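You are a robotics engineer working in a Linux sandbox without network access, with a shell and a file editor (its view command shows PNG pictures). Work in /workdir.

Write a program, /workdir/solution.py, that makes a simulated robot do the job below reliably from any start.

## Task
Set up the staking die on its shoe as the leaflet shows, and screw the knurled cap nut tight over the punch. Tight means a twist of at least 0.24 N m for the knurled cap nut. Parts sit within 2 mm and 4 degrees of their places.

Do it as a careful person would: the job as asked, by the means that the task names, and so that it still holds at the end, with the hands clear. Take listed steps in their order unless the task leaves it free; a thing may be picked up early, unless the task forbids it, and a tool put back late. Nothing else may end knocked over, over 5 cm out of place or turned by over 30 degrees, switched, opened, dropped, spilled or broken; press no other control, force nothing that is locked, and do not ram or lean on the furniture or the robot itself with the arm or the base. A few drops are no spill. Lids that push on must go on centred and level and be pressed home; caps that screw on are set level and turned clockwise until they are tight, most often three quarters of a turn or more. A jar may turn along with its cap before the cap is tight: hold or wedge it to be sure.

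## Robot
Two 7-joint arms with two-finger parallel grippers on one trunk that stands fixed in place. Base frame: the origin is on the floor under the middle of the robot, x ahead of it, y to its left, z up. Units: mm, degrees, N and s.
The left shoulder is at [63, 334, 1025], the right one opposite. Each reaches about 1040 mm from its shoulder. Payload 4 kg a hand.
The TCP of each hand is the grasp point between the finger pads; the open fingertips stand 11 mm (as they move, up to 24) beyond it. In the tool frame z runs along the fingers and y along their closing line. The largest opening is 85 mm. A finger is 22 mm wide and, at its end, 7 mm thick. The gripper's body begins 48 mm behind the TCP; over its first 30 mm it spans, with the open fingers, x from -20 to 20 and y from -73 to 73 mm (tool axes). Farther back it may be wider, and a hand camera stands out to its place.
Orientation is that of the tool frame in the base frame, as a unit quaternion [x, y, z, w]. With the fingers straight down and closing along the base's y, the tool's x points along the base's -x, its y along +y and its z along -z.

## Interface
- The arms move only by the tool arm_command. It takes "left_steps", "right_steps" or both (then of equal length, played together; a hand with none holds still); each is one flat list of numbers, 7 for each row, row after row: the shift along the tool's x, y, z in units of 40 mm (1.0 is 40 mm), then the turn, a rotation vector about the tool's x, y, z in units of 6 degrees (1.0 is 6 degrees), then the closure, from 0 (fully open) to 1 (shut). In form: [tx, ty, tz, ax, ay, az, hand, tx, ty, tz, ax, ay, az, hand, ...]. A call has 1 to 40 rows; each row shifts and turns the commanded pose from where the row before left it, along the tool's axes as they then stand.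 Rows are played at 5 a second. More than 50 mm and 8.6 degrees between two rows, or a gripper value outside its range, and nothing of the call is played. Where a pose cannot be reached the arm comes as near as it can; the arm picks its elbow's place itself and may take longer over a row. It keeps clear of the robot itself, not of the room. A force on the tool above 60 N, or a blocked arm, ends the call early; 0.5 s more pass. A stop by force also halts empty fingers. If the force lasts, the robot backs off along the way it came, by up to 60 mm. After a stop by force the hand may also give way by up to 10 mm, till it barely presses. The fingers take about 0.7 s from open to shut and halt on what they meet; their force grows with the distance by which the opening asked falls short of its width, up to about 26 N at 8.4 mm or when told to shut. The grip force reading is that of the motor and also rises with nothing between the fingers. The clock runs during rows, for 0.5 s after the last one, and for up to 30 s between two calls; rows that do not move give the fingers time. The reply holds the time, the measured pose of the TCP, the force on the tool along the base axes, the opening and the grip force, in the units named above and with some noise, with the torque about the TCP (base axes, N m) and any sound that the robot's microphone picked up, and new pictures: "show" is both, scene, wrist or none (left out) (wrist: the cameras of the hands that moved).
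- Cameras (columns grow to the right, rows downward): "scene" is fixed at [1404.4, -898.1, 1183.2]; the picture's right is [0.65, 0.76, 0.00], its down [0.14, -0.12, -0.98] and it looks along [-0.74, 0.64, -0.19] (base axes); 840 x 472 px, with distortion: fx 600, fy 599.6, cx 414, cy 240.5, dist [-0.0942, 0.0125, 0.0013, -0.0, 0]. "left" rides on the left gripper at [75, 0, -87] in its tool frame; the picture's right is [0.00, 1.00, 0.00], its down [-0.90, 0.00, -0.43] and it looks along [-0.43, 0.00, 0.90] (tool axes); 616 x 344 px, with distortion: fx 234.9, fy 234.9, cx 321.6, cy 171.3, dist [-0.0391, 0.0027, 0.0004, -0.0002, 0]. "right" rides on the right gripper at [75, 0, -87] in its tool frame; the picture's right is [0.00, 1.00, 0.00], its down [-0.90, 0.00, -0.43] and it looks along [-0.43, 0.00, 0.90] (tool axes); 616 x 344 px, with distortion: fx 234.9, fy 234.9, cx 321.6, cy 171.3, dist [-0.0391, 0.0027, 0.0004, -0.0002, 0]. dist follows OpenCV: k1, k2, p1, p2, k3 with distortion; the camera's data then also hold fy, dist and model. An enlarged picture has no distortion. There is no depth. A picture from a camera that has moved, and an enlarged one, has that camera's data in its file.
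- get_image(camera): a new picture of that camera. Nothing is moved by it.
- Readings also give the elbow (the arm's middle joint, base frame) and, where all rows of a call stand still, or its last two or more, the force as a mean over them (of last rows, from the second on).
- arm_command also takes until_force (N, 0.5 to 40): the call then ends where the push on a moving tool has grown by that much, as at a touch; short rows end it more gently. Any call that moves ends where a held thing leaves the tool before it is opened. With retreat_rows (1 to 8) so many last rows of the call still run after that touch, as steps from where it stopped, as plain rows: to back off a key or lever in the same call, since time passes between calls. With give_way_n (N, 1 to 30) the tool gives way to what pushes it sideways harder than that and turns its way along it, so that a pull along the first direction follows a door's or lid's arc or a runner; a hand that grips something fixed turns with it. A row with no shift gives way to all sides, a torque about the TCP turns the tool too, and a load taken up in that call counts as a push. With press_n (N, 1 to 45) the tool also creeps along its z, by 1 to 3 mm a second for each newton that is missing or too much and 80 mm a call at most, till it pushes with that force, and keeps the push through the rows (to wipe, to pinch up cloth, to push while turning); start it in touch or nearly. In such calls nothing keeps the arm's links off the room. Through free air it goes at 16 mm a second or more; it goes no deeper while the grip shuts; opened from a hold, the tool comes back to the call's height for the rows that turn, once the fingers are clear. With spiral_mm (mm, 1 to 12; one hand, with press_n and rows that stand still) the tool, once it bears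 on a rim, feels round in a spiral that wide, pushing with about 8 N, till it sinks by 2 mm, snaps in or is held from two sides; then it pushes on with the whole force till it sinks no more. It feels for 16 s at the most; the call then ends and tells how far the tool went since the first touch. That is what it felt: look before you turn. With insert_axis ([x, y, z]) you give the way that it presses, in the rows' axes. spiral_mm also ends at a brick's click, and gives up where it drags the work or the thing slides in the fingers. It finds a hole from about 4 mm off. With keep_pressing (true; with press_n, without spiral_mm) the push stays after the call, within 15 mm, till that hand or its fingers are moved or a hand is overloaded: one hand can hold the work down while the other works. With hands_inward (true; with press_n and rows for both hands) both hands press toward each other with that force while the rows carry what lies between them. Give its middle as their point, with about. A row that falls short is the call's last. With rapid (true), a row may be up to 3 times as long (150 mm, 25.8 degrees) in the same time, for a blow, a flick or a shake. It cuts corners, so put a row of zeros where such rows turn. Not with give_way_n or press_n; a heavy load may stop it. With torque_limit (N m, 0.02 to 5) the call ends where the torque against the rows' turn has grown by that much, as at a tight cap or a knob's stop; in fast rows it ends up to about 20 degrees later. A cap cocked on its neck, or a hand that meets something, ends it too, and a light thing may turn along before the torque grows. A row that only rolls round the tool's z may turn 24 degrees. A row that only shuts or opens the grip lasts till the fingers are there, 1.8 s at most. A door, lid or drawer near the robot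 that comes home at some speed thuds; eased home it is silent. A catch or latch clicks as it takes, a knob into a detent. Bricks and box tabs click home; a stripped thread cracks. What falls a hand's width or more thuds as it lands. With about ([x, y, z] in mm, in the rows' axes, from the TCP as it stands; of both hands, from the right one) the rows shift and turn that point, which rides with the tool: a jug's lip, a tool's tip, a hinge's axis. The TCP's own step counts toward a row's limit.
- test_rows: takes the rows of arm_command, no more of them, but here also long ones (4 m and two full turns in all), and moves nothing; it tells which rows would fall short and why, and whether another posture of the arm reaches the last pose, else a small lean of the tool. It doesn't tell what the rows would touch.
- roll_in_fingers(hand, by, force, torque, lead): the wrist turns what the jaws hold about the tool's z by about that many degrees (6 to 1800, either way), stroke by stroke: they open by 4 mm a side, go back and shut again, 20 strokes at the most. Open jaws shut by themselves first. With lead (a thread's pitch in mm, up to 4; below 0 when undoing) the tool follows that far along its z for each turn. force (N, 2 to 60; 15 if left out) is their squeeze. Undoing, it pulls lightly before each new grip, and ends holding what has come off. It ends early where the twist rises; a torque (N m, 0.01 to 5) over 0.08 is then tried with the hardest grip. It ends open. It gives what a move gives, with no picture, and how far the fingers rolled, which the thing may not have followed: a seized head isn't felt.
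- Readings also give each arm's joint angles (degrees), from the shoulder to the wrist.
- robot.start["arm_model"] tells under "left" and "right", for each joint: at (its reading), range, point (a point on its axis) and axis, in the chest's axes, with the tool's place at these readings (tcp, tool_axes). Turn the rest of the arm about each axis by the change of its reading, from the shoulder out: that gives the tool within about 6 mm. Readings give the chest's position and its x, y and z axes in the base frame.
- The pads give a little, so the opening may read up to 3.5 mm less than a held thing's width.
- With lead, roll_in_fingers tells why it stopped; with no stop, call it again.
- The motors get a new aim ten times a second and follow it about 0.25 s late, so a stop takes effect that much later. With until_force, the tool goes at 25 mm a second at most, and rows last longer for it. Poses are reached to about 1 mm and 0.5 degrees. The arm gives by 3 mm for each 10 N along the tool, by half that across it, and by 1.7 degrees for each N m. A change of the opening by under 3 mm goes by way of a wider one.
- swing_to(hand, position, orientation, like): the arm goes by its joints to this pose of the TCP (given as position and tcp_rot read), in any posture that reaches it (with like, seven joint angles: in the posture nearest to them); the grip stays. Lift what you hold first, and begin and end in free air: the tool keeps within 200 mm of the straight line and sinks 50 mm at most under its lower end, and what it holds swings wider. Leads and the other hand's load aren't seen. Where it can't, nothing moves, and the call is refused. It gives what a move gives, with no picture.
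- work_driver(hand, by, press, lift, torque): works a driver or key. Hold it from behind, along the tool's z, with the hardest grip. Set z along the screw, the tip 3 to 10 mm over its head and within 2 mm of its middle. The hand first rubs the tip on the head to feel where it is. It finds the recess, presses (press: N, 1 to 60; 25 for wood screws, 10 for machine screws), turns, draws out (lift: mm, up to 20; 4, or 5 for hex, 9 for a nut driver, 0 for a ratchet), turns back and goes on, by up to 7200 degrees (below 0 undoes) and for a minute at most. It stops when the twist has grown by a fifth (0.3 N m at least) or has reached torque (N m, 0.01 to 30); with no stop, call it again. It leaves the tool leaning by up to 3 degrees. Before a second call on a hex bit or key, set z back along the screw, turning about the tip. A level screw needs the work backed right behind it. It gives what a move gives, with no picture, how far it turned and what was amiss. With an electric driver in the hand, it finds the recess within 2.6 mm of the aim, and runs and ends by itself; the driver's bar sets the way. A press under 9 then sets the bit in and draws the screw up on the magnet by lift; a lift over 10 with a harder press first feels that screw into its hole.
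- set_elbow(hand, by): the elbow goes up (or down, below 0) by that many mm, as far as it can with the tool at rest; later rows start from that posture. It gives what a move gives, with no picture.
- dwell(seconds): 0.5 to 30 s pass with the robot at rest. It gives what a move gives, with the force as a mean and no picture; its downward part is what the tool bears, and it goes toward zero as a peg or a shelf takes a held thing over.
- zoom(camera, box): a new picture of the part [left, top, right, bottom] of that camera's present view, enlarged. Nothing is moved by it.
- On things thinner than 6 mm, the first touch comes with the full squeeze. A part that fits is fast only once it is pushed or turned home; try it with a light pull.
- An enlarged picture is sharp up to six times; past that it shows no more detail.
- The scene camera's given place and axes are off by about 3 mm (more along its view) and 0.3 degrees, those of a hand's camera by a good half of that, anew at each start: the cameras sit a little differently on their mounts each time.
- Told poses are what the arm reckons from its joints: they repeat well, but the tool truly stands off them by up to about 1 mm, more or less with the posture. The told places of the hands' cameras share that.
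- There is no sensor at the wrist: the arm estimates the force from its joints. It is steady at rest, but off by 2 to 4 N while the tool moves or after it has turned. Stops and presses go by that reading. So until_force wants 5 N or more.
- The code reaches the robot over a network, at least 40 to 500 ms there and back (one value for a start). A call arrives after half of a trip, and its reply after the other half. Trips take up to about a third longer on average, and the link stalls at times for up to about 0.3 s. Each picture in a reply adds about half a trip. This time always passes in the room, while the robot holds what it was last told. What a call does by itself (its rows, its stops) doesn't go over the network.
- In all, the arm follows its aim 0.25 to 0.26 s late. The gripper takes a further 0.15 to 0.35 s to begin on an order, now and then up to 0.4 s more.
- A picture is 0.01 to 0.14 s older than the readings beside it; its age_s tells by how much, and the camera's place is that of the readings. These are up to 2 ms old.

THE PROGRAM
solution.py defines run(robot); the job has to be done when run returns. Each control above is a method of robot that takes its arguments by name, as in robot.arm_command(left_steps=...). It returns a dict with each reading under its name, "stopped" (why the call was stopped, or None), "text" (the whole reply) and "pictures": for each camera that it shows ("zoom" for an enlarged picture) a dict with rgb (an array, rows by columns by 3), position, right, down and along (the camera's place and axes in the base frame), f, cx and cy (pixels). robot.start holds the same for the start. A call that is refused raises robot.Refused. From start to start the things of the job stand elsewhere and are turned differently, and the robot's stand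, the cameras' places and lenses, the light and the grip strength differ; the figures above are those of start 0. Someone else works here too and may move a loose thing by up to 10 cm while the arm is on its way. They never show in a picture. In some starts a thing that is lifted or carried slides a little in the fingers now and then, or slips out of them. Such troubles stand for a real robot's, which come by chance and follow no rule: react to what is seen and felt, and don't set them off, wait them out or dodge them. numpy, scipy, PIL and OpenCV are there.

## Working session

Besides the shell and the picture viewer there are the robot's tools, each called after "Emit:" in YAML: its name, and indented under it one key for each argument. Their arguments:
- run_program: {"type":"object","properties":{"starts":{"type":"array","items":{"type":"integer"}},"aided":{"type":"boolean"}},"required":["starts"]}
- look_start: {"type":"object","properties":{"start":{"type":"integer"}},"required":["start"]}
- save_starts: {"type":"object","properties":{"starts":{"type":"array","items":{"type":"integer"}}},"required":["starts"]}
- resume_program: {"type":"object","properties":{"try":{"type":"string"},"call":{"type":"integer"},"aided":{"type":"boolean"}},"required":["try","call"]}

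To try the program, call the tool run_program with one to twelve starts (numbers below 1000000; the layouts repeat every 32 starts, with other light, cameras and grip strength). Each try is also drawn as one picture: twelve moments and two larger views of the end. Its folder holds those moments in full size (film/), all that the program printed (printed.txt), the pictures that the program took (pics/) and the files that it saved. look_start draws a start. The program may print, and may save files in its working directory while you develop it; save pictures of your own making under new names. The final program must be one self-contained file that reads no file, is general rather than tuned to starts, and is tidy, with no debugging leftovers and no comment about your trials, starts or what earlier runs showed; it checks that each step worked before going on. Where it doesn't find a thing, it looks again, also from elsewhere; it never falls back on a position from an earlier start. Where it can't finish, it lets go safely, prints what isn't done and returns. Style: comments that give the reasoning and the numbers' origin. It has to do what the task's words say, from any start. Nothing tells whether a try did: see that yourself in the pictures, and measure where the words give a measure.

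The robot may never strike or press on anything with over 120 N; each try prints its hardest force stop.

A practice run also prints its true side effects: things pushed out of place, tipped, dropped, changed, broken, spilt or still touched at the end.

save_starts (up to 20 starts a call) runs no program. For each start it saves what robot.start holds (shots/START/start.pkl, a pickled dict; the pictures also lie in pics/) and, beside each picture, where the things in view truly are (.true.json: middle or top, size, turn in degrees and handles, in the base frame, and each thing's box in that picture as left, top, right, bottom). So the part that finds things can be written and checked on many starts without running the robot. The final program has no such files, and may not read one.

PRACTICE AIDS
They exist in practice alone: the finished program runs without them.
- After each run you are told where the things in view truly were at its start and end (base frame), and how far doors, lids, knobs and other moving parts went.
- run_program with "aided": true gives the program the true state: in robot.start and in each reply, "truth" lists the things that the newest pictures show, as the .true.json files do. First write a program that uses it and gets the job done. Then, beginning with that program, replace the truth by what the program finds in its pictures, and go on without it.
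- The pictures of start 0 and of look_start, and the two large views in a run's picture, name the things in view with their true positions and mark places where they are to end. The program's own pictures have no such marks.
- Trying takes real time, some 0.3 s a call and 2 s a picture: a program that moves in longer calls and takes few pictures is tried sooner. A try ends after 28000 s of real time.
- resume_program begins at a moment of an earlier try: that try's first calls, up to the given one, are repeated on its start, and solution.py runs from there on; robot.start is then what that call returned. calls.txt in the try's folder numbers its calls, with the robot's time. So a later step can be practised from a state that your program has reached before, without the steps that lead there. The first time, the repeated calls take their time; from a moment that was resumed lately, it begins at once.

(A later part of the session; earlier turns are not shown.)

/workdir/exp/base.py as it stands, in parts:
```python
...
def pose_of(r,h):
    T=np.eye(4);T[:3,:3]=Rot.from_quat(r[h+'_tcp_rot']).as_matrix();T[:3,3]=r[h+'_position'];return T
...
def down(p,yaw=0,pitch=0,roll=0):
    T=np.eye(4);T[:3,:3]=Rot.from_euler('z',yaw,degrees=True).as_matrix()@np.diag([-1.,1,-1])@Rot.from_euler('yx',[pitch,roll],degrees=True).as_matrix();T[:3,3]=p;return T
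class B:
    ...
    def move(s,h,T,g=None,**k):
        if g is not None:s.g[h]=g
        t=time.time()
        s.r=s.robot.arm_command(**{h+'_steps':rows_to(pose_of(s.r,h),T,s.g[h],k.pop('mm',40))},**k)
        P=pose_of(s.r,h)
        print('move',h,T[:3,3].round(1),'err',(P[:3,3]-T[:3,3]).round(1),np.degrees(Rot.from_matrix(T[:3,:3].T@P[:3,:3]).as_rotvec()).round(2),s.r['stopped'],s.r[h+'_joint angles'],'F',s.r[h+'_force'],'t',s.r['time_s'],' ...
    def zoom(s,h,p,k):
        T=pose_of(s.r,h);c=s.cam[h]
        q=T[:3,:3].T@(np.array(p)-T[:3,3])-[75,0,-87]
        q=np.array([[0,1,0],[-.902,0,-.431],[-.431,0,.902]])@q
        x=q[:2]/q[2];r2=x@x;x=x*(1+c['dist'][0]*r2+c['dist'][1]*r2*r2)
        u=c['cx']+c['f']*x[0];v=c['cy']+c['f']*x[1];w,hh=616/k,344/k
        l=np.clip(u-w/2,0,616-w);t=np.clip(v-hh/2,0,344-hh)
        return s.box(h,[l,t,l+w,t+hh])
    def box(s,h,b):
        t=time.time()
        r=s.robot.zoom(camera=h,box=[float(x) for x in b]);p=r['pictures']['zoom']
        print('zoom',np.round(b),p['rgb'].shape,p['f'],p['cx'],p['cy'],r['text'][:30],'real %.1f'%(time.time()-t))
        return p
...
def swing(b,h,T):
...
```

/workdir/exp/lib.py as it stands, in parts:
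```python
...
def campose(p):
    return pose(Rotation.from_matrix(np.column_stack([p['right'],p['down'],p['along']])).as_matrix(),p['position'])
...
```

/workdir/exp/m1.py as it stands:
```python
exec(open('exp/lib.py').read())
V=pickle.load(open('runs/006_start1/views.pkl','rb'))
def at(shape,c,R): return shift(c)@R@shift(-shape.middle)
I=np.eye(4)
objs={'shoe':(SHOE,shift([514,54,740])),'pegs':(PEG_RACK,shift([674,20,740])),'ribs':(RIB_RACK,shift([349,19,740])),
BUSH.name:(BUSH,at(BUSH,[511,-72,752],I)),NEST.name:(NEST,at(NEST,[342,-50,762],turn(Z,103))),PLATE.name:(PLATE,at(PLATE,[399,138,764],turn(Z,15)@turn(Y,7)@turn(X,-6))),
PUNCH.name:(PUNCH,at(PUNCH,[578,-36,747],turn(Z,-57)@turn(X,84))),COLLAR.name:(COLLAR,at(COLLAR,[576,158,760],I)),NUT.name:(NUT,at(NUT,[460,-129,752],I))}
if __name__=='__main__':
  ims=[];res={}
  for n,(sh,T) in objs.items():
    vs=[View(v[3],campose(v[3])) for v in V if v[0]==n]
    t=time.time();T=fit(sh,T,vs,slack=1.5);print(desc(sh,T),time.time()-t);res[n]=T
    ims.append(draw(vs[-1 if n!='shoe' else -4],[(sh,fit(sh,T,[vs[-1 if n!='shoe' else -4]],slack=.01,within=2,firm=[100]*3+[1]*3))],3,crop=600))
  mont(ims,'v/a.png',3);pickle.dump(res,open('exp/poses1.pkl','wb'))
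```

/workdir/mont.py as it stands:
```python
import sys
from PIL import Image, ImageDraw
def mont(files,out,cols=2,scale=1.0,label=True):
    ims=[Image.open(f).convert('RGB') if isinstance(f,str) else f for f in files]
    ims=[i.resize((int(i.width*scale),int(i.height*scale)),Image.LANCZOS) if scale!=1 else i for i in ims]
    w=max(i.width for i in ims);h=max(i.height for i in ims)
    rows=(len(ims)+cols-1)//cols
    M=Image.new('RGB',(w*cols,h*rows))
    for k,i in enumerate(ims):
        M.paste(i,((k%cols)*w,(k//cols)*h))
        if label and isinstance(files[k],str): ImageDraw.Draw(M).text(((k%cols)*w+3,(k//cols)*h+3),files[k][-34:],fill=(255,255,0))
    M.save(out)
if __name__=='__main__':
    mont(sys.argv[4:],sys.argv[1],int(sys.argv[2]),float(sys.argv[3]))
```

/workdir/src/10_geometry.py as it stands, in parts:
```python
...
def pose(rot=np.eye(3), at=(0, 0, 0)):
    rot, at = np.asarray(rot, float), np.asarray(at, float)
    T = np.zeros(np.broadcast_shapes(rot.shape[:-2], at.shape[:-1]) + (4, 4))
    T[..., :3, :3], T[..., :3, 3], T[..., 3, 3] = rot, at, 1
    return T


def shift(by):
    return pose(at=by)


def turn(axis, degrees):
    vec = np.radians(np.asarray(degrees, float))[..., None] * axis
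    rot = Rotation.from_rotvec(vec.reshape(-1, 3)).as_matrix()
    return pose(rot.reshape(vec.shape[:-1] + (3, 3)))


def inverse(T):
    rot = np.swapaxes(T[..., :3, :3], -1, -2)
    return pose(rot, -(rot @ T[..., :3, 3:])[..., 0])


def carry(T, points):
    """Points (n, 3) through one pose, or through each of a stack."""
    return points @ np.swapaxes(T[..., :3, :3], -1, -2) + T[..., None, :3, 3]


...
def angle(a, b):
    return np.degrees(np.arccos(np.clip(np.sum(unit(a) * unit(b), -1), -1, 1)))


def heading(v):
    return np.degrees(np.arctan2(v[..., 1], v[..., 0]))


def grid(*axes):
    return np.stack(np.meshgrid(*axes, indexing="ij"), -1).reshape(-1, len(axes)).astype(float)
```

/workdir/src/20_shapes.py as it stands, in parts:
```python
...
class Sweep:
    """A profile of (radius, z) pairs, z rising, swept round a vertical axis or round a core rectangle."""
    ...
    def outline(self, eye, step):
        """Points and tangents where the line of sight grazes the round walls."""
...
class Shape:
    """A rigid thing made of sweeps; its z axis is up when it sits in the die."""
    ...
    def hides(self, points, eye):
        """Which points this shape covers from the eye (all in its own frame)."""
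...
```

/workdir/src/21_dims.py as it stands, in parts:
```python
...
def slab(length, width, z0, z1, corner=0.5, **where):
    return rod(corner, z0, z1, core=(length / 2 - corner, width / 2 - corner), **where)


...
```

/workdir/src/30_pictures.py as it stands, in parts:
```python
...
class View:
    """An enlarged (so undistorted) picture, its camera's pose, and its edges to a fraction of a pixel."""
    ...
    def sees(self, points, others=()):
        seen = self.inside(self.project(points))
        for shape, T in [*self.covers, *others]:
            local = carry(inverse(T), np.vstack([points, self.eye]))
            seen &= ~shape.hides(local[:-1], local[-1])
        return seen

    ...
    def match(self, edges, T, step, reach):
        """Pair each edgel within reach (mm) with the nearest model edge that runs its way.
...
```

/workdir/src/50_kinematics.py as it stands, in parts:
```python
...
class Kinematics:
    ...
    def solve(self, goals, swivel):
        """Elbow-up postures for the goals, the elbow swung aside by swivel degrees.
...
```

View /workdir/v/a.png

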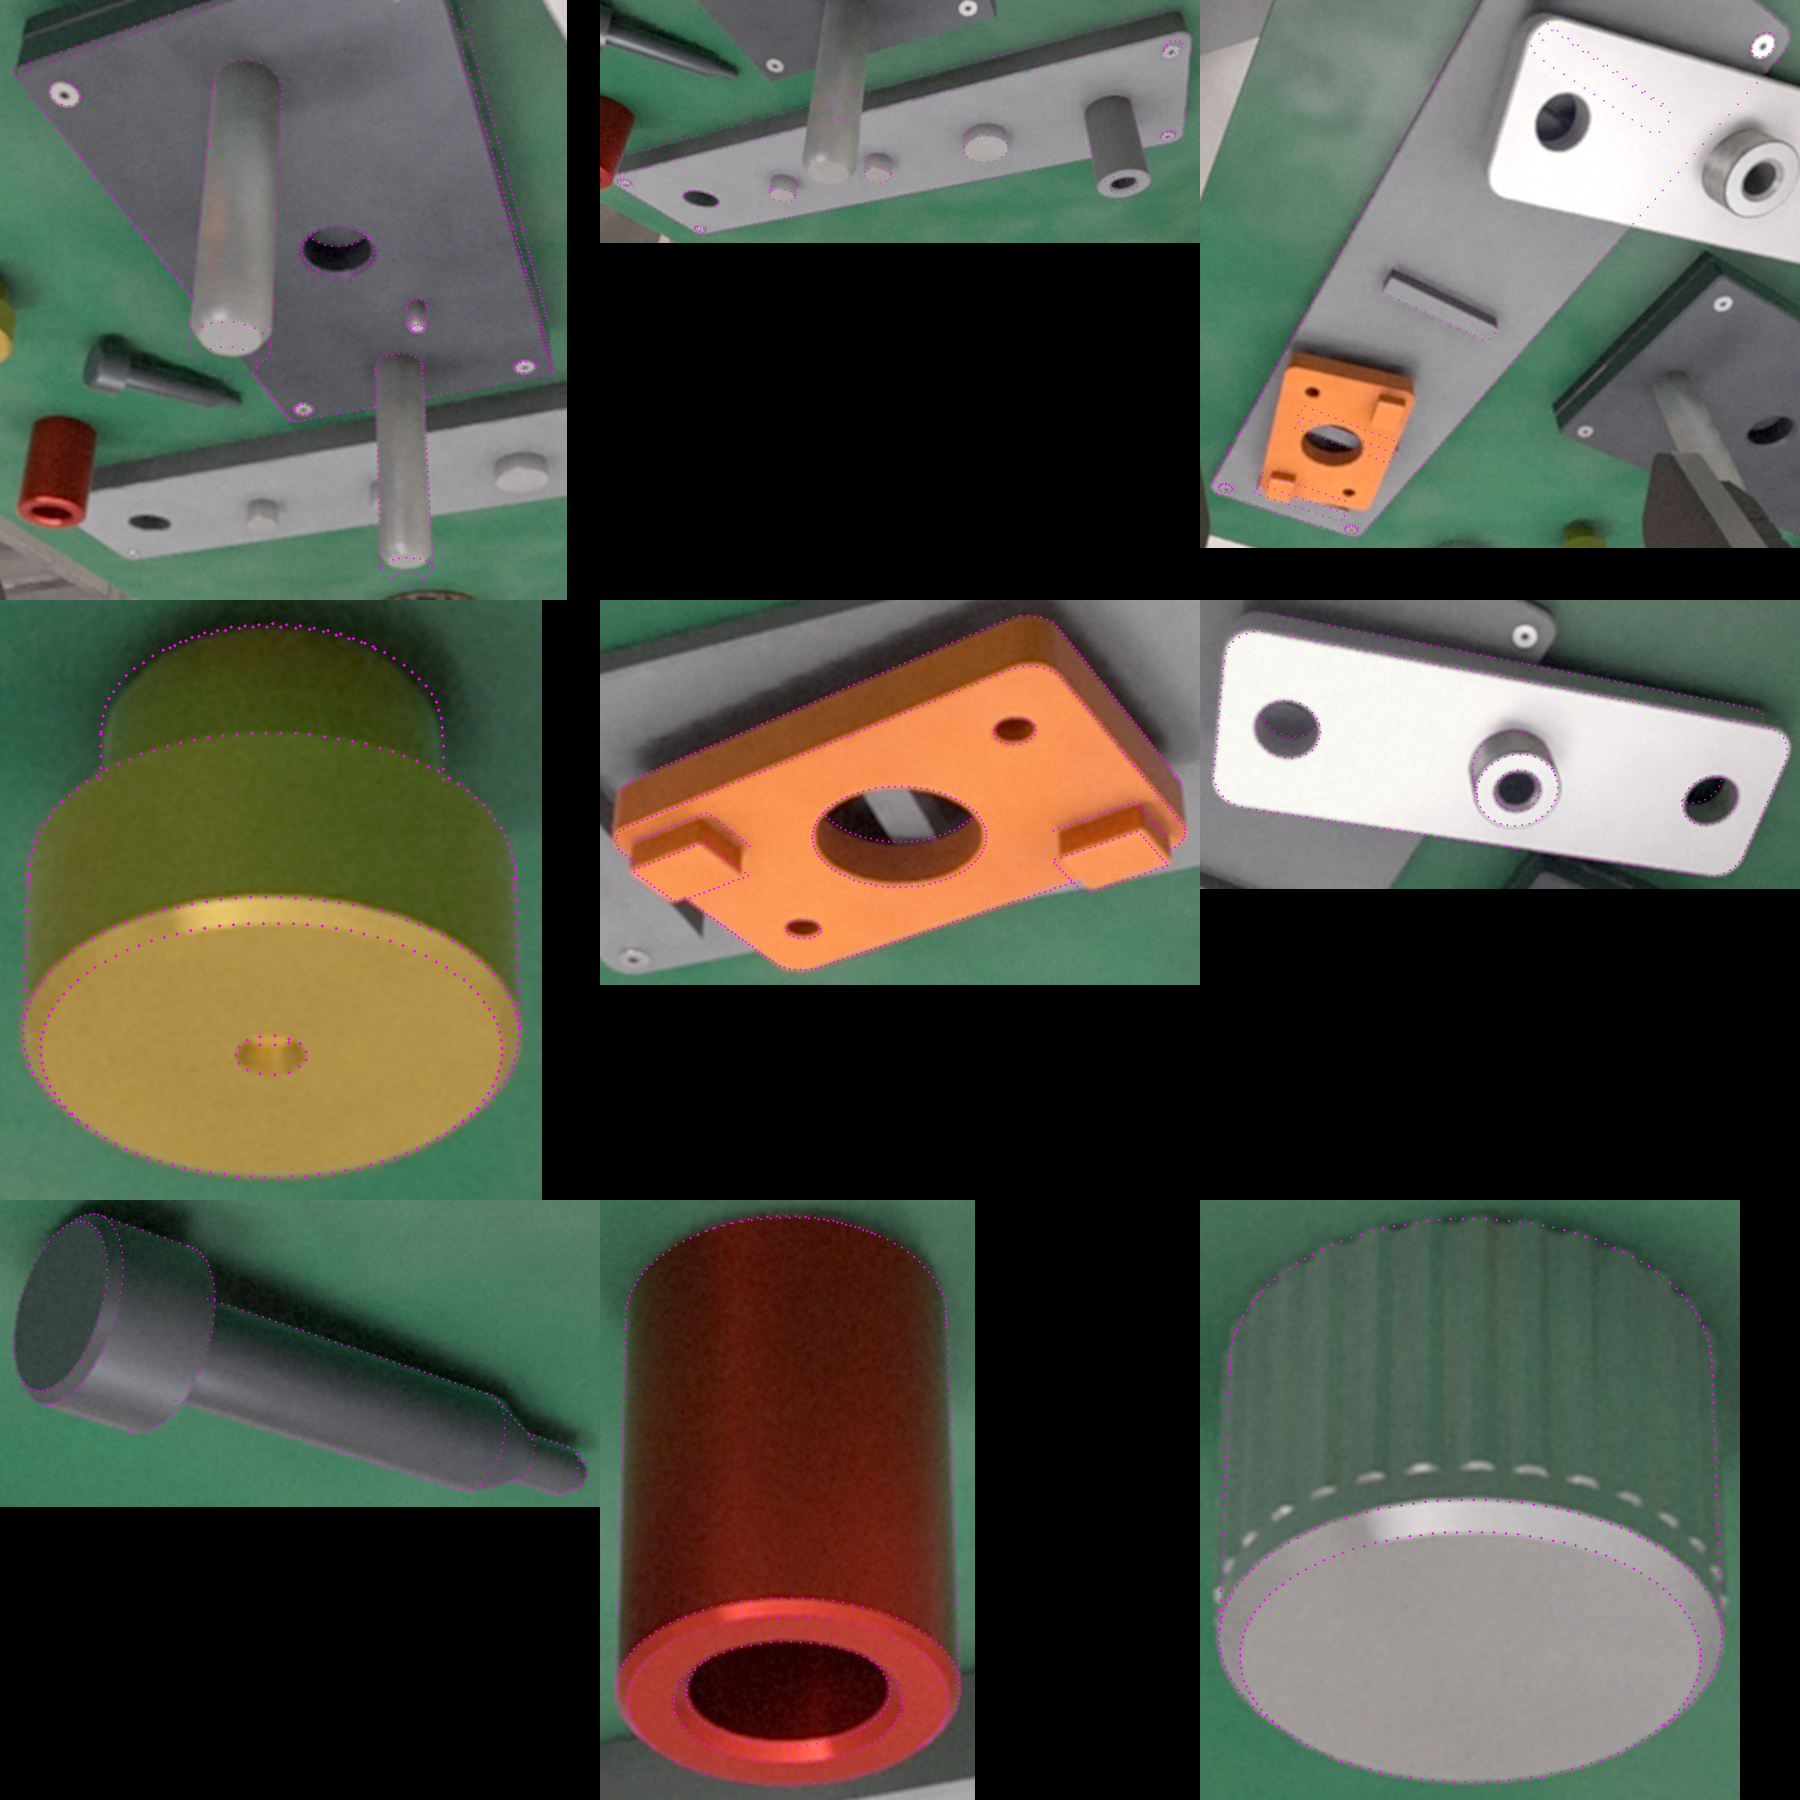

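```bash
cd /workdir; cat > exp/bundle.py <<'E'
def all_edges(sh,eye): return np.vstack([sh.rims]+[s.outline(eye,sh.step) for s in sh.sweeps])
def mk(fn,p):
    sh=fn(**p);sh.step=np.clip(round(sh.size.max()/80)*.503,.503,2.003)
    sh.rims=np.vstack([s.rim(r,z,sh.step) for s in sh.sweeps for r,z in zip(s.r,s.z)]);return sh
def bundle(models,objs,widths,mounts=0,slack=.5,pw=.3):
    """models: name->(fn,params); objs: list of [model name,T,[views]]; view.mount = index or None"""
    ix={};n=0
    for m,(fn,p) in models.items(): ix[m]=n;n+=len(p)
    npar=n;mo=n;n+=6*mounts;oo=n;n+=6*len(objs);vo=n;views=[v for o in objs for v in o[2]];n+=3*len(views)
    prior=np.zeros(n)+1e-3;prior[:npar]=pw;prior[vo:]=slack**-2;prior[mo:oo]=np.tile([25,25,25,.2,.2,.2],mounts);tot=np.zeros(n)
    for m,(fn,p) in models.items():
        for k,name in enumerate(p):
            if name.startswith('F'):prior[ix[m]+k]=1e6
    for w in widths:
        H=np.diag(prior);g=-prior*tot;vi=0;rs=[]
        sh={m:mk(fn,p) for m,(fn,p) in models.items()}
        dsh={m:[mk(fn,{**p,k:p[k]+1e-6}) for k in p] for m,(fn,p) in models.items()}
        for oi,(m,T,vs) in enumerate(objs):
            for v in vs:
                eye=carry(inverse(T),v.eye[None])[0];E=all_edges(sh[m],eye)
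                vis=np.flatnonzero(~sh[m].hides(E[:,:3],eye)&v.sees(carry(T,E[:,:3])))
                vi+=1
                if len(vis)<12:continue
                blur=max(w,.7*np.linalg.norm(carry(T,sh[m].middle[None])[0]-v.eye)/v.f)
                i,off,way,wt=v.match(E[vis],shift(tot[vo+3*vi-3:vo+3*vi])@T,sh[m].step,2.5*blur);i=vis[i];P=carry(T,E[i,:3])
                Jp=np.zeros((len(i),len(dsh[m])))
                for k,d in enumerate(dsh[m]):
                    E2=all_edges(d,eye)
                    if len(E2)==len(E):Jp[:,k]=(((E2[i,:3]-E[i,:3])/1e-6)@T[:3,:3].T*way).sum(1)
                cols=[*range(ix[m],ix[m]+Jp.shape[1]),*range(oo+6*oi,oo+6*oi+6),*range(vo+3*vi-3,vo+3*vi)]
                J=[Jp,np.radians(np.cross(P-T[:3,3],way)),way,way]
                if getattr(v,'mount',None) is not None:
                    R=v.camera[:3,:3];J+=[-np.radians(np.cross(P-v.eye,way))@R,-way@R];cols+=range(mo+6*v.mount,mo+6*v.mount+6)
                J=np.hstack(J);wt=wt*np.exp(-.5*(off/blur)**2)/(.1+4*blur**2)
                H[np.ix_(cols,cols)]+=J.T@(J*wt[:,None]);g[cols]+=J.T@(wt*off)
        st=np.linalg.solve(H,g);tot+=st
        for m,(fn,p) in models.items():
            for k,name in enumerate(p):p[name]+=st[ix[m]+k]
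        for oi,o in enumerate(objs):
            s=st[oo+6*oi:][:6];o[1]=pose(Rotation.from_rotvec(s[:3],degrees=True).as_matrix()@o[1][:3,:3],o[1][:3,3]+s[3:])
        for v in set(views):
            if getattr(v,'mount',None) is not None:
                s=st[mo+6*v.mount:][:6];v.camera=v.camera@pose(Rotation.from_rotvec(s[:3],degrees=True).as_matrix(),s[3:])
    sd=np.sqrt(np.diag(np.linalg.inv(H)))
    for m,(fn,p) in models.items(): print(m,' '.join(f'{k}={x:.2f}({sd[ix[m]+i]:.2f})' for i,(k,x) in enumerate(p.items())))
    print('mounts',tot[mo:oo].reshape(-1,6),'view offsets rms',tot[vo:].reshape(-1,3).std(0))
    return tot[mo:oo].reshape(-1,6),tot[vo:].reshape(-1,3)
def scr(x,y,z,r,h): return [rod(r,z,z+h,at=at) for at in grid([-x,x],[-y,y])]
MODELS={
'shoe':(lambda a,b,c,z0,sx,sy,sr,hr,hc,hz,pr,pt,ph,pc,px,dr,dt,dh,dc,dx,dy:Shape('shoe',Sweep((1.5,z0),(1.5,20-c),(1.5-c,20),core=(a-1.5,b-1.5)),*scr(sx,sy,20,sr,.8),Sweep((hr,hz),(hr,20-hc),(hr+hc,20),hole=True),
  *[Sweep((pr,20),(pr,ph-pc),(pt,ph),at=(px*s,0)) for s in(-1,1)],*[Sweep((dr,20),(dr,dh-dc),(dt,dh),at=(dx*s,dy*s)) for s in (-1,1)]),
  dict(a=85,b=50,c=1,z0=0,sx=76,sy=41,sr=3.5,hr=10.3,hc=1,hz=8,pr=8,pt=5.5,ph=94,pc=4,px=62,dr=3,dt=2,dh=29,dc=2,dx=31,dy=15)),
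'bush':(lambda r0,r1,c,z1,z0,hr:Shape('bush',Sweep((r0-1,z0),(r0,z0+1),(r0,z1),(r1,z1),(r1,23.5-c),(r1-c,23.5)),rod(hr,21.5,23.5,hole=True)),dict(r0=10,r1=14,c=1,z1=11.5,z0=0,hr=2)),
'nest':(lambda a,b,z0,cr,hr,dr,dx,dy,la,lb,lx,ly,lz:Shape('nest',slab(a,b,z0,10,cr),rod(hr,z0,10,hole=True),*[rod(dr,z0,10,at=(dx*s,dy*s),hole=True) for s in(-1,1)],*[slab(la,lb,10,lz,at=(lx*s,ly*s)) for s in(-1,1)]),dict(a=86,b=56,z0=0,cr=6,hr=15,dr=3.3,dx=31,dy=15,la=16,lb=12,lx=31,ly=-18,lz=16)),
'collar':(lambda r,c,h,hc,z0:Shape('collar',Sweep((r-c,z0),(r,z0+c),(r,40-c),(r-c,40)),Sweep((h+hc,z0),(h,z0+hc),(h,40-hc),(h+hc,40),hole=True)),dict(r=14,c=1,h=8.3,hc=1,z0=0)),
'plate':(lambda a,b,z0,cr,br,bz,hr,hc,pr,px:Shape('plate',slab(a,b,z0,14,cr),rod(br,14,bz),Sweep((hr,z0),(hr,bz-hc),(hr+hc,bz),hole=True),*[rod(pr,z0,14,at=(px*s,0),hole=True) for s in(-1,1)]),dict(a=160,b=52,z0=0,cr=10,br=11,bz=28,hr=5.3,hc=1,pr=8.4,px=62)),
'punch':(lambda z0,r0,r1,z1,z2,z3,r2,z4,r3,c:Shape('punch',Sweep((r0,z0),(r1,z1),(r1,z2),(r2,z3),(r2,z4),(r3,z4),(r3,63-c),(r3-c,63))),dict(z0=0,r0=1.5,r1=2.5,z1=2.1,z2=8,z3=14,r2=5,z4=52,r3=9,c=1)),
'nut':(lambda r,c,z0,rt:Shape('nut',Sweep((17.6,z0),(r,25-c),(rt,25))),dict(r=17.3,c=1.5,z0=0,rt=15.8)),
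'pegs':(lambda a,b,z0,sx,sy,y0,y1,y2,y3,y4,r0,r1,h1,r3,h3,r4,h4,r5:Shape('pegs',slab(a,b,z0,14,6),*scr(sx,sy,14,3.3,.8),rod(r0,z0,14,at=(0,y0),hole=True),rod(r1,14,h1,at=(0,y1)),rod(r1,14,h1,at=(0,y2)),rod(r3,14,h3,at=(0,y3)),rod(r4,14,h4,at=(0,y4)),rod(r5,14,h4,at=(0,y4),hole=True)),dict(a=76,b=310,z0=0,sx=31,sy=148,y0=-120,y1=-60,y2=0,y3=60,y4=120,r0=10.5,r1=7,h1=24,r3=11,h3=22,r4=11,h4=58,r5=5.5)),
'ribs':(lambda a,b,z0,sx,sy,y0,y1,y2,h,l,w:Shape('ribs',slab(a,b,z0,6,6),*scr(sx,sy,6,3.3,.8),*[slab(l,w,6,h,at=(0,y)) for y in (y0,y1,y2)]),dict(a=90,b=310,z0=0,sx=38,sy=148,y0=-128,y1=-74,y2=15,h=14,l=50,w=8)),
}
E
cat > exp/m2.py <<'E'
__name__='x'
exec(open('exp/m1.py').read());exec(open('exp/bundle.py').read())
res=pickle.load(open('exp/poses1.pkl','rb'));res['shoe']=res['shoe']@shift([0,0,2])
key={BUSH.name:'bush',NEST.name:'nest',PLATE.name:'plate',PUNCH.name:'punch',COLLAR.name:'collar',NUT.name:'nut'}
O=[]
for n,T in res.items():
    vs=[View(v[3],campose(v[3])) for v in V if v[0]==n]
    for v in vs:v.mount=0
    O.append([key.get(n,n),T,vs])
v=V[20];tool=pose(Rotation.from_quat(v[2]['left_tcp_rot']).as_matrix(),v[2]['left_position']);np.set_printoptions(precision=4)
print(np.mean([inverse(pose(Rotation.from_quat(v[2]['left_tcp_rot']).as_matrix(),v[2]['left_position']))@campose(v[3]) for v in V[10:]],0));np.set_printoptions(precision=2)
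m,o=bundle(MODELS,O,[1.5,1.5,1,1,.7,.7,.5,.5,.3,.3,.2,.2,.15,.15,.15,.15],1)
for m_,T,vs in O:print(m_,T[:3,3],heading(T[:3,0]).round(2),angle(T[:3,2],Z).round(2))
pickle.dump((m,[(a,b) for a,b,c in O]),open('exp/b1.pkl','wb'))
E
python3 exp/m2.py
```

```text
[[ -0.0014  -0.9027  -0.4302  74.9906]
 [  1.      -0.0009  -0.0014  -0.12  ]
 [  0.0008  -0.4302   0.9027 -87.3053]
 [  0.       0.       0.       1.    ]]
shoe a=85.11(0.14) b=50.11(0.08) c=0.99(0.02) z0=0.78(0.10) sx=76.14(0.13) sy=41.12(0.08) sr=3.29(0.03) hr=9.98(0.03) hc=1.53(0.03) hz=8.20(0.08) pr=8.03(0.02) pt=6.05(0.03) ph=91.98(0.13) pc=3.04(0.13) px=62.06(0.10) dr=3.02(0.04) dt=2.06(0.04) dh=29.02(0.08) dc=0.91(0.20) dx=31.00(0.07) dy=15.02(0.05)
bush r0=9.37(0.21) r1=14.02(0.05) c=1.00(0.04) z1=11.43(0.12) z0=-0.18(0.32) hr=1.92(0.08)
nest a=86.38(0.20) b=56.26(0.13) z0=0.72(0.08) cr=5.38(0.19) hr=14.47(0.05) dr=3.18(0.05) dx=31.11(0.10) dy=15.03(0.09) la=15.47(0.12) lb=11.51(0.10) lx=32.15(0.09) ly=-18.08(0.07) lz=15.79(0.08)
collar r=13.96(0.04) c=0.77(0.03) h=8.19(0.04) hc=1.23(0.04) z0=-0.01(0.13)
plate a=160.15(0.36) b=51.71(0.12) z0=1.12(0.09) cr=8.29(0.24) br=11.90(0.06) bz=28.50(0.11) hr=4.98(0.10) hc=1.53(0.11) pr=8.38(0.05) px=62.38(0.15)
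punch z0=-0.15(0.40) r0=1.47(0.45) r1=2.52(0.08) z1=1.86(0.51) z2=7.87(0.43) z3=13.01(0.37) r2=5.01(0.03) z4=51.93(0.12) r3=8.99(0.06) c=1.01(0.10)
nut r=17.60(0.05) c=1.59(0.08) z0=-0.94(0.22) rt=16.00(0.05)
pegs a=76.01(0.19) b=309.94(0.72) z0=1.20(0.15) sx=30.51(0.28) sy=147.46(0.42) y0=-119.79(0.34) y1=-59.90(0.27) y2=0.17(0.24) y3=60.16(0.24) y4=120.17(0.31) r0=9.86(0.14) r1=6.93(0.09) h1=24.28(0.16) r3=10.95(0.09) h3=22.21(0.16) r4=10.82(0.08) h4=55.94(0.18) r5=5.11(0.17)
ribs a=89.71(0.19) b=310.05(0.63) z0=-0.59(0.28) sx=37.47(0.17) sy=147.64(0.33) y0=-128.31(0.27) y1=-72.28(0.19) y2=15.07(0.10) h=13.64(0.11) l=49.12(0.23) w=7.79(0.08)
mounts [[-0.13 -0.01 -0.04 -0.3   0.28  0.37]] view offsets rms [0.2  0.2  0.24]
shoe [515.39  54.06 739.56] -0.02 0.08
pegs [675.18  19.12 738.99] -0.07 0.16
ribs [350.34  19.08 738.89] 0.01 0.12
bush [511.46 -73.53 739.62] -1.79 0.24
nest [342.   -50.88 752.86] 102.51 0.11
plate [399.33 134.13 748.5 ] 14.69 9.33
punch [604.61 -19.8  743.2 ] -56.75 84.08
collar [576.57 157.46 739.52] -17.99 0.11
nut [ 460.21 -129.79  739.77] 1.48 0.12
```

```bash
cd /workdir; cat > src/21_dims.py <<'E'
def rod(r, z0, z1, **where):
    return Sweep((r, z0), (r, z1), **where)


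def slab(length, width, z0, z1, corner=0.5, **where):
    return rod(corner, z0, z1, core=(length / 2 - corner, width / 2 - corner), **where)


def screws(x, y, z):
    return [rod(3.3, z, z + 0.8, at=at) for at in grid([-x, x], [-y, y])]


# Sizes as measured in enlarged pictures from several sides, good to about 0.1 mm.
SHOE = Shape("shoe", Sweep((1.5, 0.8), (1.5, 19), (0.5, 20), core=(83.5, 48.5)), *screws(76, 41, 20),
             Sweep((10, 8.2), (10, 18.5), (11.5, 20), hole=True),
             *[Sweep((8, 20), (8, 89), (6, 92), at=(62 * s, 0)) for s in (-1, 1)],
             *[Sweep((3, 20), (3, 28), (2, 29), at=(31 * s, 15 * s)) for s in (-1, 1)])
BUSH = Shape("brass anvil bush", Sweep((8.7, 0), (9.7, 1), (9.7, 11.5), (14, 11.5), (14, 22.5), (13, 23.5)),
             rod(2, 21.5, 23.5, hole=True))
NEST = Shape("orange nest plate", slab(86, 56, 0.4, 9.7, 5.3), rod(14.4, 0.4, 9.7, hole=True),
             *[rod(3.2, 0.4, 9.7, at=(31 * s, 15 * s), hole=True) for s in (-1, 1)],
             *[slab(15.5, 11.5, 9.7, 15.6, at=(32 * s, -18 * s)) for s in (-1, 1)])
COLLAR = Shape("red stop collar", Sweep((13.2, 0), (14, 0.8), (14, 39.2), (13.2, 40)),
               Sweep((9.45, 0), (8.25, 1.2), (8.25, 38.8), (9.45, 40), hole=True))
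PLATE = Shape("punch plate", slab(159.4, 51.5, 0.6, 13.7, 8), rod(11.8, 13.7, 28),
              Sweep((5.1, 0.6), (5.1, 26.5), (6.5, 28), hole=True),
              *[rod(8.3, 0.6, 13.7, at=(62 * s, 0), hole=True) for s in (-1, 1)])
PUNCH = Shape("black staking punch",
              Sweep((1.5, 0), (2.5, 2), (2.5, 8), (5, 13), (5, 52), (9, 52), (9, 62), (8, 63)))
NUT = Shape("knurled cap nut", Sweep((17.5, 0), (17.5, 23.5), (16, 25)), rod(12, 0, 21, hole=True))
PEG_RACK = Shape("rack with pegs", slab(76, 310, 0.6, 13.6, 6), *screws(30.5, 147.5, 13.6),
                 rod(10, 0.6, 13.6, at=(0, -120), hole=True), rod(7, 13.6, 24, at=(0, -60)), rod(7, 13.6, 24),
                 rod(11, 13.6, 22, at=(0, 60)), rod(11, 13.6, 55.6, at=(0, 120)),
                 rod(5.2, 13.6, 55.6, at=(0, 120), hole=True))
RIB_RACK = Shape("rack with ribs", slab(90, 310, 0, 6, 6), *screws(37.5, 147.5, 6),
                 *[slab(49.5, 8, 6, 14, at=(0, y)) for y in (-128, -72, 15, 115)])


E
python3 - <<'E'
import pickle,numpy as np
m,o=pickle.load(open('exp/b1.pkl','rb'))
open('exp/p1.py','w').write('P1={'+','.join(f'{a!r}:np.array({b.round(5).tolist()})' for a,b in o)+'}\n')
E
cat >> exp/base.py <<'E'
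def tip(w): return 11+np.sqrt(57.5**2-(w/2-5.5)**2)-44
def grip(b,h,w):
    b.g[h]=float(np.clip(1-w/85,0,1));b.r=b.robot.arm_command(**{h+'_steps':[0,0,0,0,0,0,b.g[h]]*2});print('grip',w,b.r[h+'_grip_width'],b.r[h+'_grasp_force'],b.r[h+'_force'],b.r['stopped'],extra(b.r))
def extra(r): return [l for l in r['text'].split('\n') if not any(k in l for k in ['time_s','_position','tcp_rot','_force:','_moment','grip_width','joint angles','_elbow','chest'])]
def tru(b,n):
    r=b.robot.get_image(camera='scene');print([(t['centre'],t['yaw'],t['tilt'],{k:v for k,v in t.items() if k not in('name','centre','yaw','tilt','size','box')}) for t in r['truth'] if n in t['name']])
def inhand(b,h,k):
    b.out.append((b.tag,h,{k:v for k,v in b.r.items() if k!='pictures'},b.zoom(h,carry(pose_of(b.r,h),np.array([[0,0,25]]))[0],k)))
def pickplace(b,h,name,Tp,G,w,Tg,up,k=3):
    b.tag=name
    swing(b,h,shift([0,0,130])@Tp@G);grip(b,h,w+16)
    b.move(h,shift([0,0,30])@Tp@G);b.move(h,Tp@G,until_force=8);grip(b,h,0)
    b.move(h,shift([0,0,140])@Tp@G,mm=20);inhand(b,h,k)
    swing(b,h,shift([0,0,140])@Tg@G)
    b.move(h,shift([0,0,up])@Tg@G,mm=20);b.r=b.robot.dwell(seconds=.5);b.move(h,shift([0,0,up])@Tg@G,mm=20);inhand(b,h,k);inhand(b,h,1.2);tru(b,name)
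    b.move(h,shift([0,0,-3])@Tg@G,until_force=10,mm=2);print(b.r['text']);tru(b,name)
def let(b,h,w,name):
    grip(b,h,w+12);b.move(h,shift([0,0,120])@pose_of(b.r,h));tru(b,name)
E
cat src/10_geometry.py src/50_kinematics.py exp/base.py exp/p1.py - > solution.py <<'E'
def run(robot):
    np.set_printoptions(suppress=True,linewidth=200)
    b=B(robot);b.out=[];h='left';S=P1['shoe'];D=turn(Y,180)
    swing(b,'right',down([600,-200,950],90));grip(b,'right',40)
    swing(b,h,down([600,50,950],180));grip(b,h,40);b.box('scene',[200,100,600,250]);b.box('scene',[220,20,600,250])
    swing(b,'right',down([350,-450,1100],90))
    lev=lambda T,yaw:shift(T[:3,3])@turn(Z,yaw)
    try:
      pickplace(b,h,'bush',lev(P1['bush'],180),shift([0,0,13.5+tip(28)])@D,28,S@shift([0,0,8.5])@turn(Z,180),20);let(b,h,28,'bush')
      pickplace(b,h,'nest',P1['nest'],shift([0,0,2+tip(56)])@D,56,S@shift([0,0,20])@turn(Z,180),20,1.5);let(b,h,56,'nest')
      pickplace(b,h,'collar',lev(P1['collar'],90),shift([0,0,20+tip(28)])@D,28,S@shift([62,0,20])@turn(Z,180),80);let(b,h,28,'collar')
      pickplace(b,h,'collar',shift([604.5,-102.7,740])@turn(Z,0),shift([0,0,20+tip(28)])@D,28,S@shift([-62,0,20]),80);let(b,h,28,'collar')
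      pickplace(b,h,'punch plate',P1['plate'],shift([0,0,2+tip(52)])@D,52,S@shift([0,0,60]),40,1.2);let(b,h,52,'punch plate')
      pickplace(b,h,'staking',P1['punch'],shift([0,0,58])@turn(Z,90)@turn(Y,50)@shift([0,0,tip(18)-5])@D,18,S@shift([0,0,36])@turn(Z,90),60,2.5)
      grip(b,h,34);b.move(h,pose_of(b.r,h)@shift([0,0,-60]));b.move(h,shift([0,0,60])@pose_of(b.r,h));tru(b,'staking')
      b.box('scene',[410,280,550,390])
    finally:
      pickle.dump(b.out,open('views.pkl','wb'))
E
sed -i 's/S@shift(\[0,0,36\])@turn(Z,90)/S@shift([0,0,36])@turn(Z,150)/' solution.py
```

```text
(no output)
```

Emit:
run_program:
  starts: [1]
  aided: true

```text
start 1: the program crashed; ended at 102 s after 60 calls; force stops 0; side effects: none; picture: runs/007_start1/film.png
truly, at the start (base frame, mm): brass anvil bush middle [511.0, -72.0, 752.0], turned 142.0 degrees; orange nest plate middle [342.0, -50.0, 762.0], turned 103.0 degrees; punch plate middle [399.0, 138.0, 764.0], turned 15.0 degrees; black staking punch middle [578.0, -36.0, 747.0], turned -57.0 degrees; red stop collar middle [576.0, 158.0, 760.0], turned 49.0 degrees; red stop collar middle [604.0, -102.0, 760.0], turned -126.0 degrees; knurled cap nut middle [460.0, -129.0, 752.0], turned -11.0 degrees; leaflet middle [549.0, 330.0, 873.0], turned 6.0 degrees
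truly, at the end (base frame, mm): brass anvil bush middle [520.0, -10.0, 752.0], turned 151.0 degrees; orange nest plate middle [516.0, -69.0, 748.0], turned -6.0 degrees; punch plate middle [399.0, 138.0, 764.0], turned 15.0 degrees; black staking punch middle [607.0, -55.0, 747.0], turned -10.0 degrees; red stop collar middle [596.0, 156.0, 754.0], turned 87.0 degrees; red stop collar middle [604.0, -102.0, 760.0], turned -126.0 degrees; knurled cap nut middle [460.0, -129.0, 752.0], turned -11.0 degrees; leaflet middle [549.0, 330.0, 873.0], turned 6.0 degrees; scorched impeller middle [878.0, -15.0, 756.0], turned 0.0 degrees; black thumb nut middle [967.0, 30.0, 825.0], turned 0.0 degrees
 -0.9] None ['left_mean force: [0.69, -1.1, -0.35]', 'right_mean force: [0.44, -2.73, -2.74]', "left joints allow a turn about the tool's z of: [140.0, -290.0]"]
move left [576.6 157.5 923.4] err [ 0.  -1.3  0. ] [ 0.24 -0.41  0.16] None [18.2, 37.6, -1.0, 76.0, 1.1, 66.4, 70.7] F [0.7, -0.4, -0.7] t 94.7 real 2.2
zoom [219. 148. 424. 263.] (346, 616, 3) 695.2 307.9 70.8 2.96 times; it has an f, cx an real 0.8
swing left [577.  54. 943.] err [ -0.9 102.3 -20.6] dq [ 10.   5.   1. -13.  -1.   8. -99.] qerr [-10.  -5.  -1.  13.   1.  -8.  99.] stopped (left hand): the held thing left the tool; the commanded pose is now the measured one 95.7 real 0.5
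move left [577.4  54.1 883.5] err [0.3 0.2 0.1] [ 0.08 -0.37 -0.13] None [37.4, 46.1, 19.2, 68.7, -14.9, 67.7, -18.1] F [-0.1, -1.2, 0.8] t 98.8 real 1.5
move left [577.4  54.1 883.5] err [-0.1  0.1  0.1] [-0.04  0.2   0.1 ] None [37.6, 45.7, 19.2, 69.6, -14.9, 66.8, -17.9] F [-1.8, -2.3, -0.7] t 100.9 real 0.5
zoom [219. 148. 424. 263.] (346, 616, 3) 695.2 307.9 70.8 2.96 times; it has an f, cx an real 0.6
zoom [ 65.  57. 578. 344.] (346, 616, 3) 263.1 307.6 137.4 1.12 times; it has an f, cx an real 0.6
[([596.0, 156.0, 754.0], 87.0, 90, {'foot_top_z': [734.0, 774.0]}), ([604.0, -102.0, 760.0], -126.0, 0, {'foot_top_z': [740.0, 780.0]})]
Traceback (most recent call last):
  File "solution.py", line 215, in run
    pickplace(b,h,'collar',lev(P1['collar'],90),shift([0,0,20+tip(28)])@D,28,S@shift([62,0,20])@turn(Z,180),80);let(b,h,28,'collar')
    ~~~~~~~~~^^^^^^^^^^^^^^^^^^^^^^^^^^^^^^^^^^^^^^^^^^^^^^^^^^^^^^^^^^^^^^^^^^^^^^^^^^^^^^^^^^^^^^^^^^^^^^^^^^
  File "solution.py", line 201, in pickplace
    b.move(h,shift([0,0,-3])@Tg@G,until_force=10,mm=2);print(b.r['text']);tru(b,name)
    ~~~~~~^^^^^^^^^^^^^^^^^^^^^^^^^^^^^^^^^^^^^^^^^^^^
  File "solution.py", line 153, in move
    s.r=s.robot.arm_command(**{h+'_steps':rows_to(pose_of(s.r,h),T,s.g[h],k.pop('mm',40))},**k)
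        ~~~~~~~~~~~~~~~~~~~^^^^^^^^^^^^^^^^^^^^^^^^^^^^^^^^^^^^^^^^^^^^^^^^^^^^^^^^^^^^^^^^^^^^
Refused: steps must be a list of 7 to 280 entries
```

```bash
cd /workdir; grep -v "^zoom\|^right_\|^chest\|^left_e\|^left_j\|^left_t\|^left j\|^time" runs/007_start1/printed.txt | sed "s/'right_mean force[^']*'//; s/\"left joints allow.*//; s/real .*//" | cut -c1-230 | sed -n '6,66p'; python3 mont.py v/a.png 3 0.8 $(ls runs/007_start1/pics/*zoom.png | head -9)
```

```text
swing left [511. -74. 907.] err [-0.3  0.1  0.2] dq [ 15.   1.   0.   5.   0.  -7. -14.] qerr [ 0.  0. -0. -0.  0.  0. -0.] None 31.5 
grip 44 43.5 0.1 [-1.0, -2.8, 3.0] None ['left_mean force: [-0.84, -2.73, 2.92]', , 
move left [511.5 -73.5 807. ] err [ 0.2 -0.3  0.2] [ 0.11  0.   -0.11] None [41.6, 53.0, -0.1, 67.8, 0.2, 59.3, -41.8] F [-1.2, -3.3, 3.4] t 34.0 
move left [511.5 -73.5 777. ] err [ 0.5  0.4 -0.8] [-0.34 -0.11  0.46] None [41.2, 55.3, -0.5, 69.2, 0.0, 55.3, -41.0] F [-0.3, -0.6, 0.9] t 35.9 
grip 0 27.6 34.7 [-0.7, -0.6, 0.6] None ['left_mean force: [-0.99, -0.28, 0.44]', , 
move left [511.5 -73.5 917. ] err [ 0.6 -0.7  1.2] [-0.11  0.23 -0.11] None [41.7, 46.2, 0.0, 60.1, 0.0, 73.5, -41.8] F [-0.6, -1.1, -0.5] t 40.0 
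swing left [515.  54. 925.] err [-0.5  0.7 -0. ] dq [-11. -10.  -0.  19.  -0.  -8.  11.] qerr [-0. -0. -0.  0.  0. -0. -0.] None 41.9 
move left [515.4  54.1 805.4] err [ -0.3   0.4 120. ] [ 0.08  0.08 -0.13] stopped in row 1 (left hand): the held thing left the tool; the commanded pose is now the measured one [30.9, 35.7, -0.3, 78.9, 0.2, 65.2, -31.3] F [0.5, -0
move left [515.4  54.1 805.4] err [-0.2 -0.2 -1.2] [ 0.08  0.08 -0.13] None [31.0, 44.9, -0.2, 86.7, 0.2, 48.3, -31.4] F [0.0, -1.0, 0.0] t 45.9 
[([519.0, -10.0, 752.0], 146.0, 0, {'foot_top_z': [740.0, 763.0]})]
move left [515.4  54.1 782.4] err [-0.3 -0.1  1.2] [-0.04  0.08 -0.13] None [31.0, 46.8, -0.2, 87.6, 0.2, 45.5, -31.3] F [1.3, -1.2, 2.4] t 49.5 
left_position: [515.1, 54.0, 783.6]
left_force: [1.3, -1.2, 2.4]
left_moment: [0.26, 0.15, 0.1]
left_grip_width: 0.0
left_grasp_force: 28.5
[([519.0, -10.0, 752.0], 146.0, 0, {'foot_top_z': [740.0, 763.0]})]
grip 40 40.1 0.1 [-0.2, -0.4, 0.8] None ['left_mean force: [0.13, -0.74, 2.0]', , 
move left [515.2  53.8 902.6] err [-0.1  0.5  0.8] [0.   0.11 0.  ] None [30.9, 37.0, -0.3, 81.0, 0.2, 61.7, -30.8] F [-0.2, -1.0, -0.1] t 52.6 
[([519.0, -10.0, 752.0], 146.0, 0, {'foot_top_z': [740.0, 763.0]})]
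swing left [342. -51. 905.] err [ 0.1 -0.1 -0.1] dq [22. -7.  0. 12. -0. -5. 55.] qerr [-1. -0. -2.  0.  1. -0. -1.] None 56.5 
grip 72 72.0 0.1 [0.5, 0.0, -0.7] None ['left_mean force: [0.48, 0.03, -0.56]', , 
move left [342.  -50.9 804.8] err [-0.1 -0.4 -0.2] [ 0.32  0.04 -0.08] None [52.4, 39.3, -1.8, 99.5, 2.2, 41.0, 21.9] F [0.3, 1.4, 0.6] t 59.5 
move left [342.  -50.9 774.8] err [-0.2  0.3  0.6] [-0.18  0.15  0.33] None [51.8, 42.4, -2.2, 100.5, 2.3, 36.9, 22.5] F [0.5, -1.4, -0.5] t 61.3 
grip 0 56.0 34.1 [-0.1, -1.1, -0.1] None ['left_mean force: [0.11, -1.14, -0.22]', , 
move left [342.  -50.9 914.8] err [0.5 0.1 0.2] [-0.11  0.24 -0.15] None [52.0, 29.4, -1.8, 92.7, 1.0, 57.7, 23.2] F [-0.3, -0.8, -1.6] t 65.5 
swing left [515.  54. 921.] err [-70.6 -55.7  -1.6] dq [-21.   7.   2. -14.  -1.   7. -54.] qerr [ 9. -3. -0.  6. -0. -3. 24.] stopped (left hand): the held thing left the tool; the commanded pose is now the measured one 68.2 
move left [515.4  54.1 801.5] err [-2.  -2.2 -0.2] [0.08 0.08 0.55] None [36.0, 45.1, 7.8, 87.3, -7.4, 48.0, -25.0] F [-0.5, -0.6, -0.2] t 70.7 
move left [515.4  54.1 801.5] err [ 0.   0.3 -1.1] [0.08 0.08 0.1 ] None [35.7, 45.3, 7.9, 87.2, -7.5, 48.0, -25.1] F [0.2, -1.3, 0.2] t 72.8 
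[([516.0, -69.0, 748.0], -6.0, 180, {'foot_top_z': [740.0, 756.0]})]
move left [515.4  54.1 778.5] err [-0.5 -0.2  5.2] [-0.27 -0.03 -0.25] stopped in row 11 (left hand): the force on the tool changed by as much as was asked; the commanded pose now lies on the row's line, as far along as the tool g
left_position: [514.9, 53.9, 783.7]
left_force: [-1.2, 0.1, 0.5]
left_moment: [-0.01, -0.06, 0.15]
left_grip_width: 0.0
left_grasp_force: 27.5
stopped in row 11 (left hand): the force on the tool changed by as much as was asked; the commanded pose now lies on the row's line, as far along as the tool got
[([516.0, -69.0, 748.0], -6.0, 180, {'foot_top_z': [740.0, 756.0]})]
grip 68 68.4 0.0 [-0.4, -0.4, -0.2] None ['left_mean force: [-0.42, -0.18, 0.03]', , 
move left [515.4  53.7 903.5] err [0.8 0.3 0.8] [-0.    0.11  0.  ] None [35.9, 37.0, 8.5, 81.2, -6.1, 62.0, -26.4] F [-0.4, 0.3, -0.8] t 80.2 
[([516.0, -69.0, 748.0], -6.0, 180, {'foot_top_z': [740.0, 756.0]})]
swing left [577. 157. 913.] err [-0.3 -0.1 -0.3] dq [-18.   1.  -9.  -4.   6.   3.  98.] qerr [-1. -0. -1.  0.  1. -0. -0.] None 86.2 
grip 44 44.5 0.2 [0.1, 0.5, -2.0] None ['left_mean force: [0.05, 0.94, -1.92]', , 
move left [576.6 157.5 813.4] err [-0.1  0.5  0.9] [-0.  0. -0.] None [17.3, 45.4, -1.6, 83.4, 1.4, 51.3, 70.7] F [0.0, 1.9, 0.2] t 89.1 
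move left [576.6 157.5 783.4] err [ 0.3  0.3 -0.7] [-0.  0. -0.] None [17.3, 48.3, -1.7, 84.4, 1.7, 47.4, 70.5] F [0.2, -1.0, -0.9] t 91.0 
grip 0 27.9 34.7 [1.2, -1.3, -0.9] None ['left_mean force: [0.69, -1.1, -0.35]', , 
move left [576.6 157.5 923.4] err [ 0.  -1.3  0. ] [ 0.24 -0.41  0.16] None [18.2, 37.6, -1.0, 76.0, 1.1, 66.4, 70.7] F [0.7, -0.4, -0.7] t 94.7 
swing left [577.  54. 943.] err [ -0.9 102.3 -20.6] dq [ 10.   5.   1. -13.  -1.   8. -99.] qerr [-10.  -5.  -1.  13.   1.  -8.  99.] stopped (left hand): the held thing left the tool; the commanded pose is now the measured one 95
move left [577.4  54.1 883.5] err [0.3 0.2 0.1] [ 0.08 -0.37 -0.13] None [37.4, 46.1, 19.2, 68.7, -14.9, 67.7, -18.1] F [-0.1, -1.2, 0.8] t 98.8 
move left [577.4  54.1 883.5] err [-0.1  0.1  0.1] [-0.04  0.2   0.1 ] None [37.6, 45.7, 19.2, 69.6, -14.9, 66.8, -17.9] F [-1.8, -2.3, -0.7] t 100.9 
[([596.0, 156.0, 754.0], 87.0, 90, {'foot_top_z': [734.0, 774.0]}), ([604.0, -102.0, 760.0], -126.0, 0, {'foot_top_z': [740.0, 780.0]})]
Traceback (most recent call last):
  File "solution.py", line 215, in run
    pickplace(b,h,'collar',lev(P1['collar'],90),shift([0,0,20+tip(28)])@D,28,S@shift([62,0,20])@turn(Z,180),80);let(b,h,28,'collar')
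    ~~~~~~~~~^^^^^^^^^^^^^^^^^^^^^^^^^^^^^^^^^^^^^^^^^^^^^^^^^^^^^^^^^^^^^^^^^^^^^^^^^^^^^^^^^^^^^^^^^^^^^^^^^^
  File "solution.py", line 201, in pickplace
    b.move(h,shift([0,0,-3])@Tg@G,until_force=10,mm=2);print(b.r['text']);tru(b,name)
```

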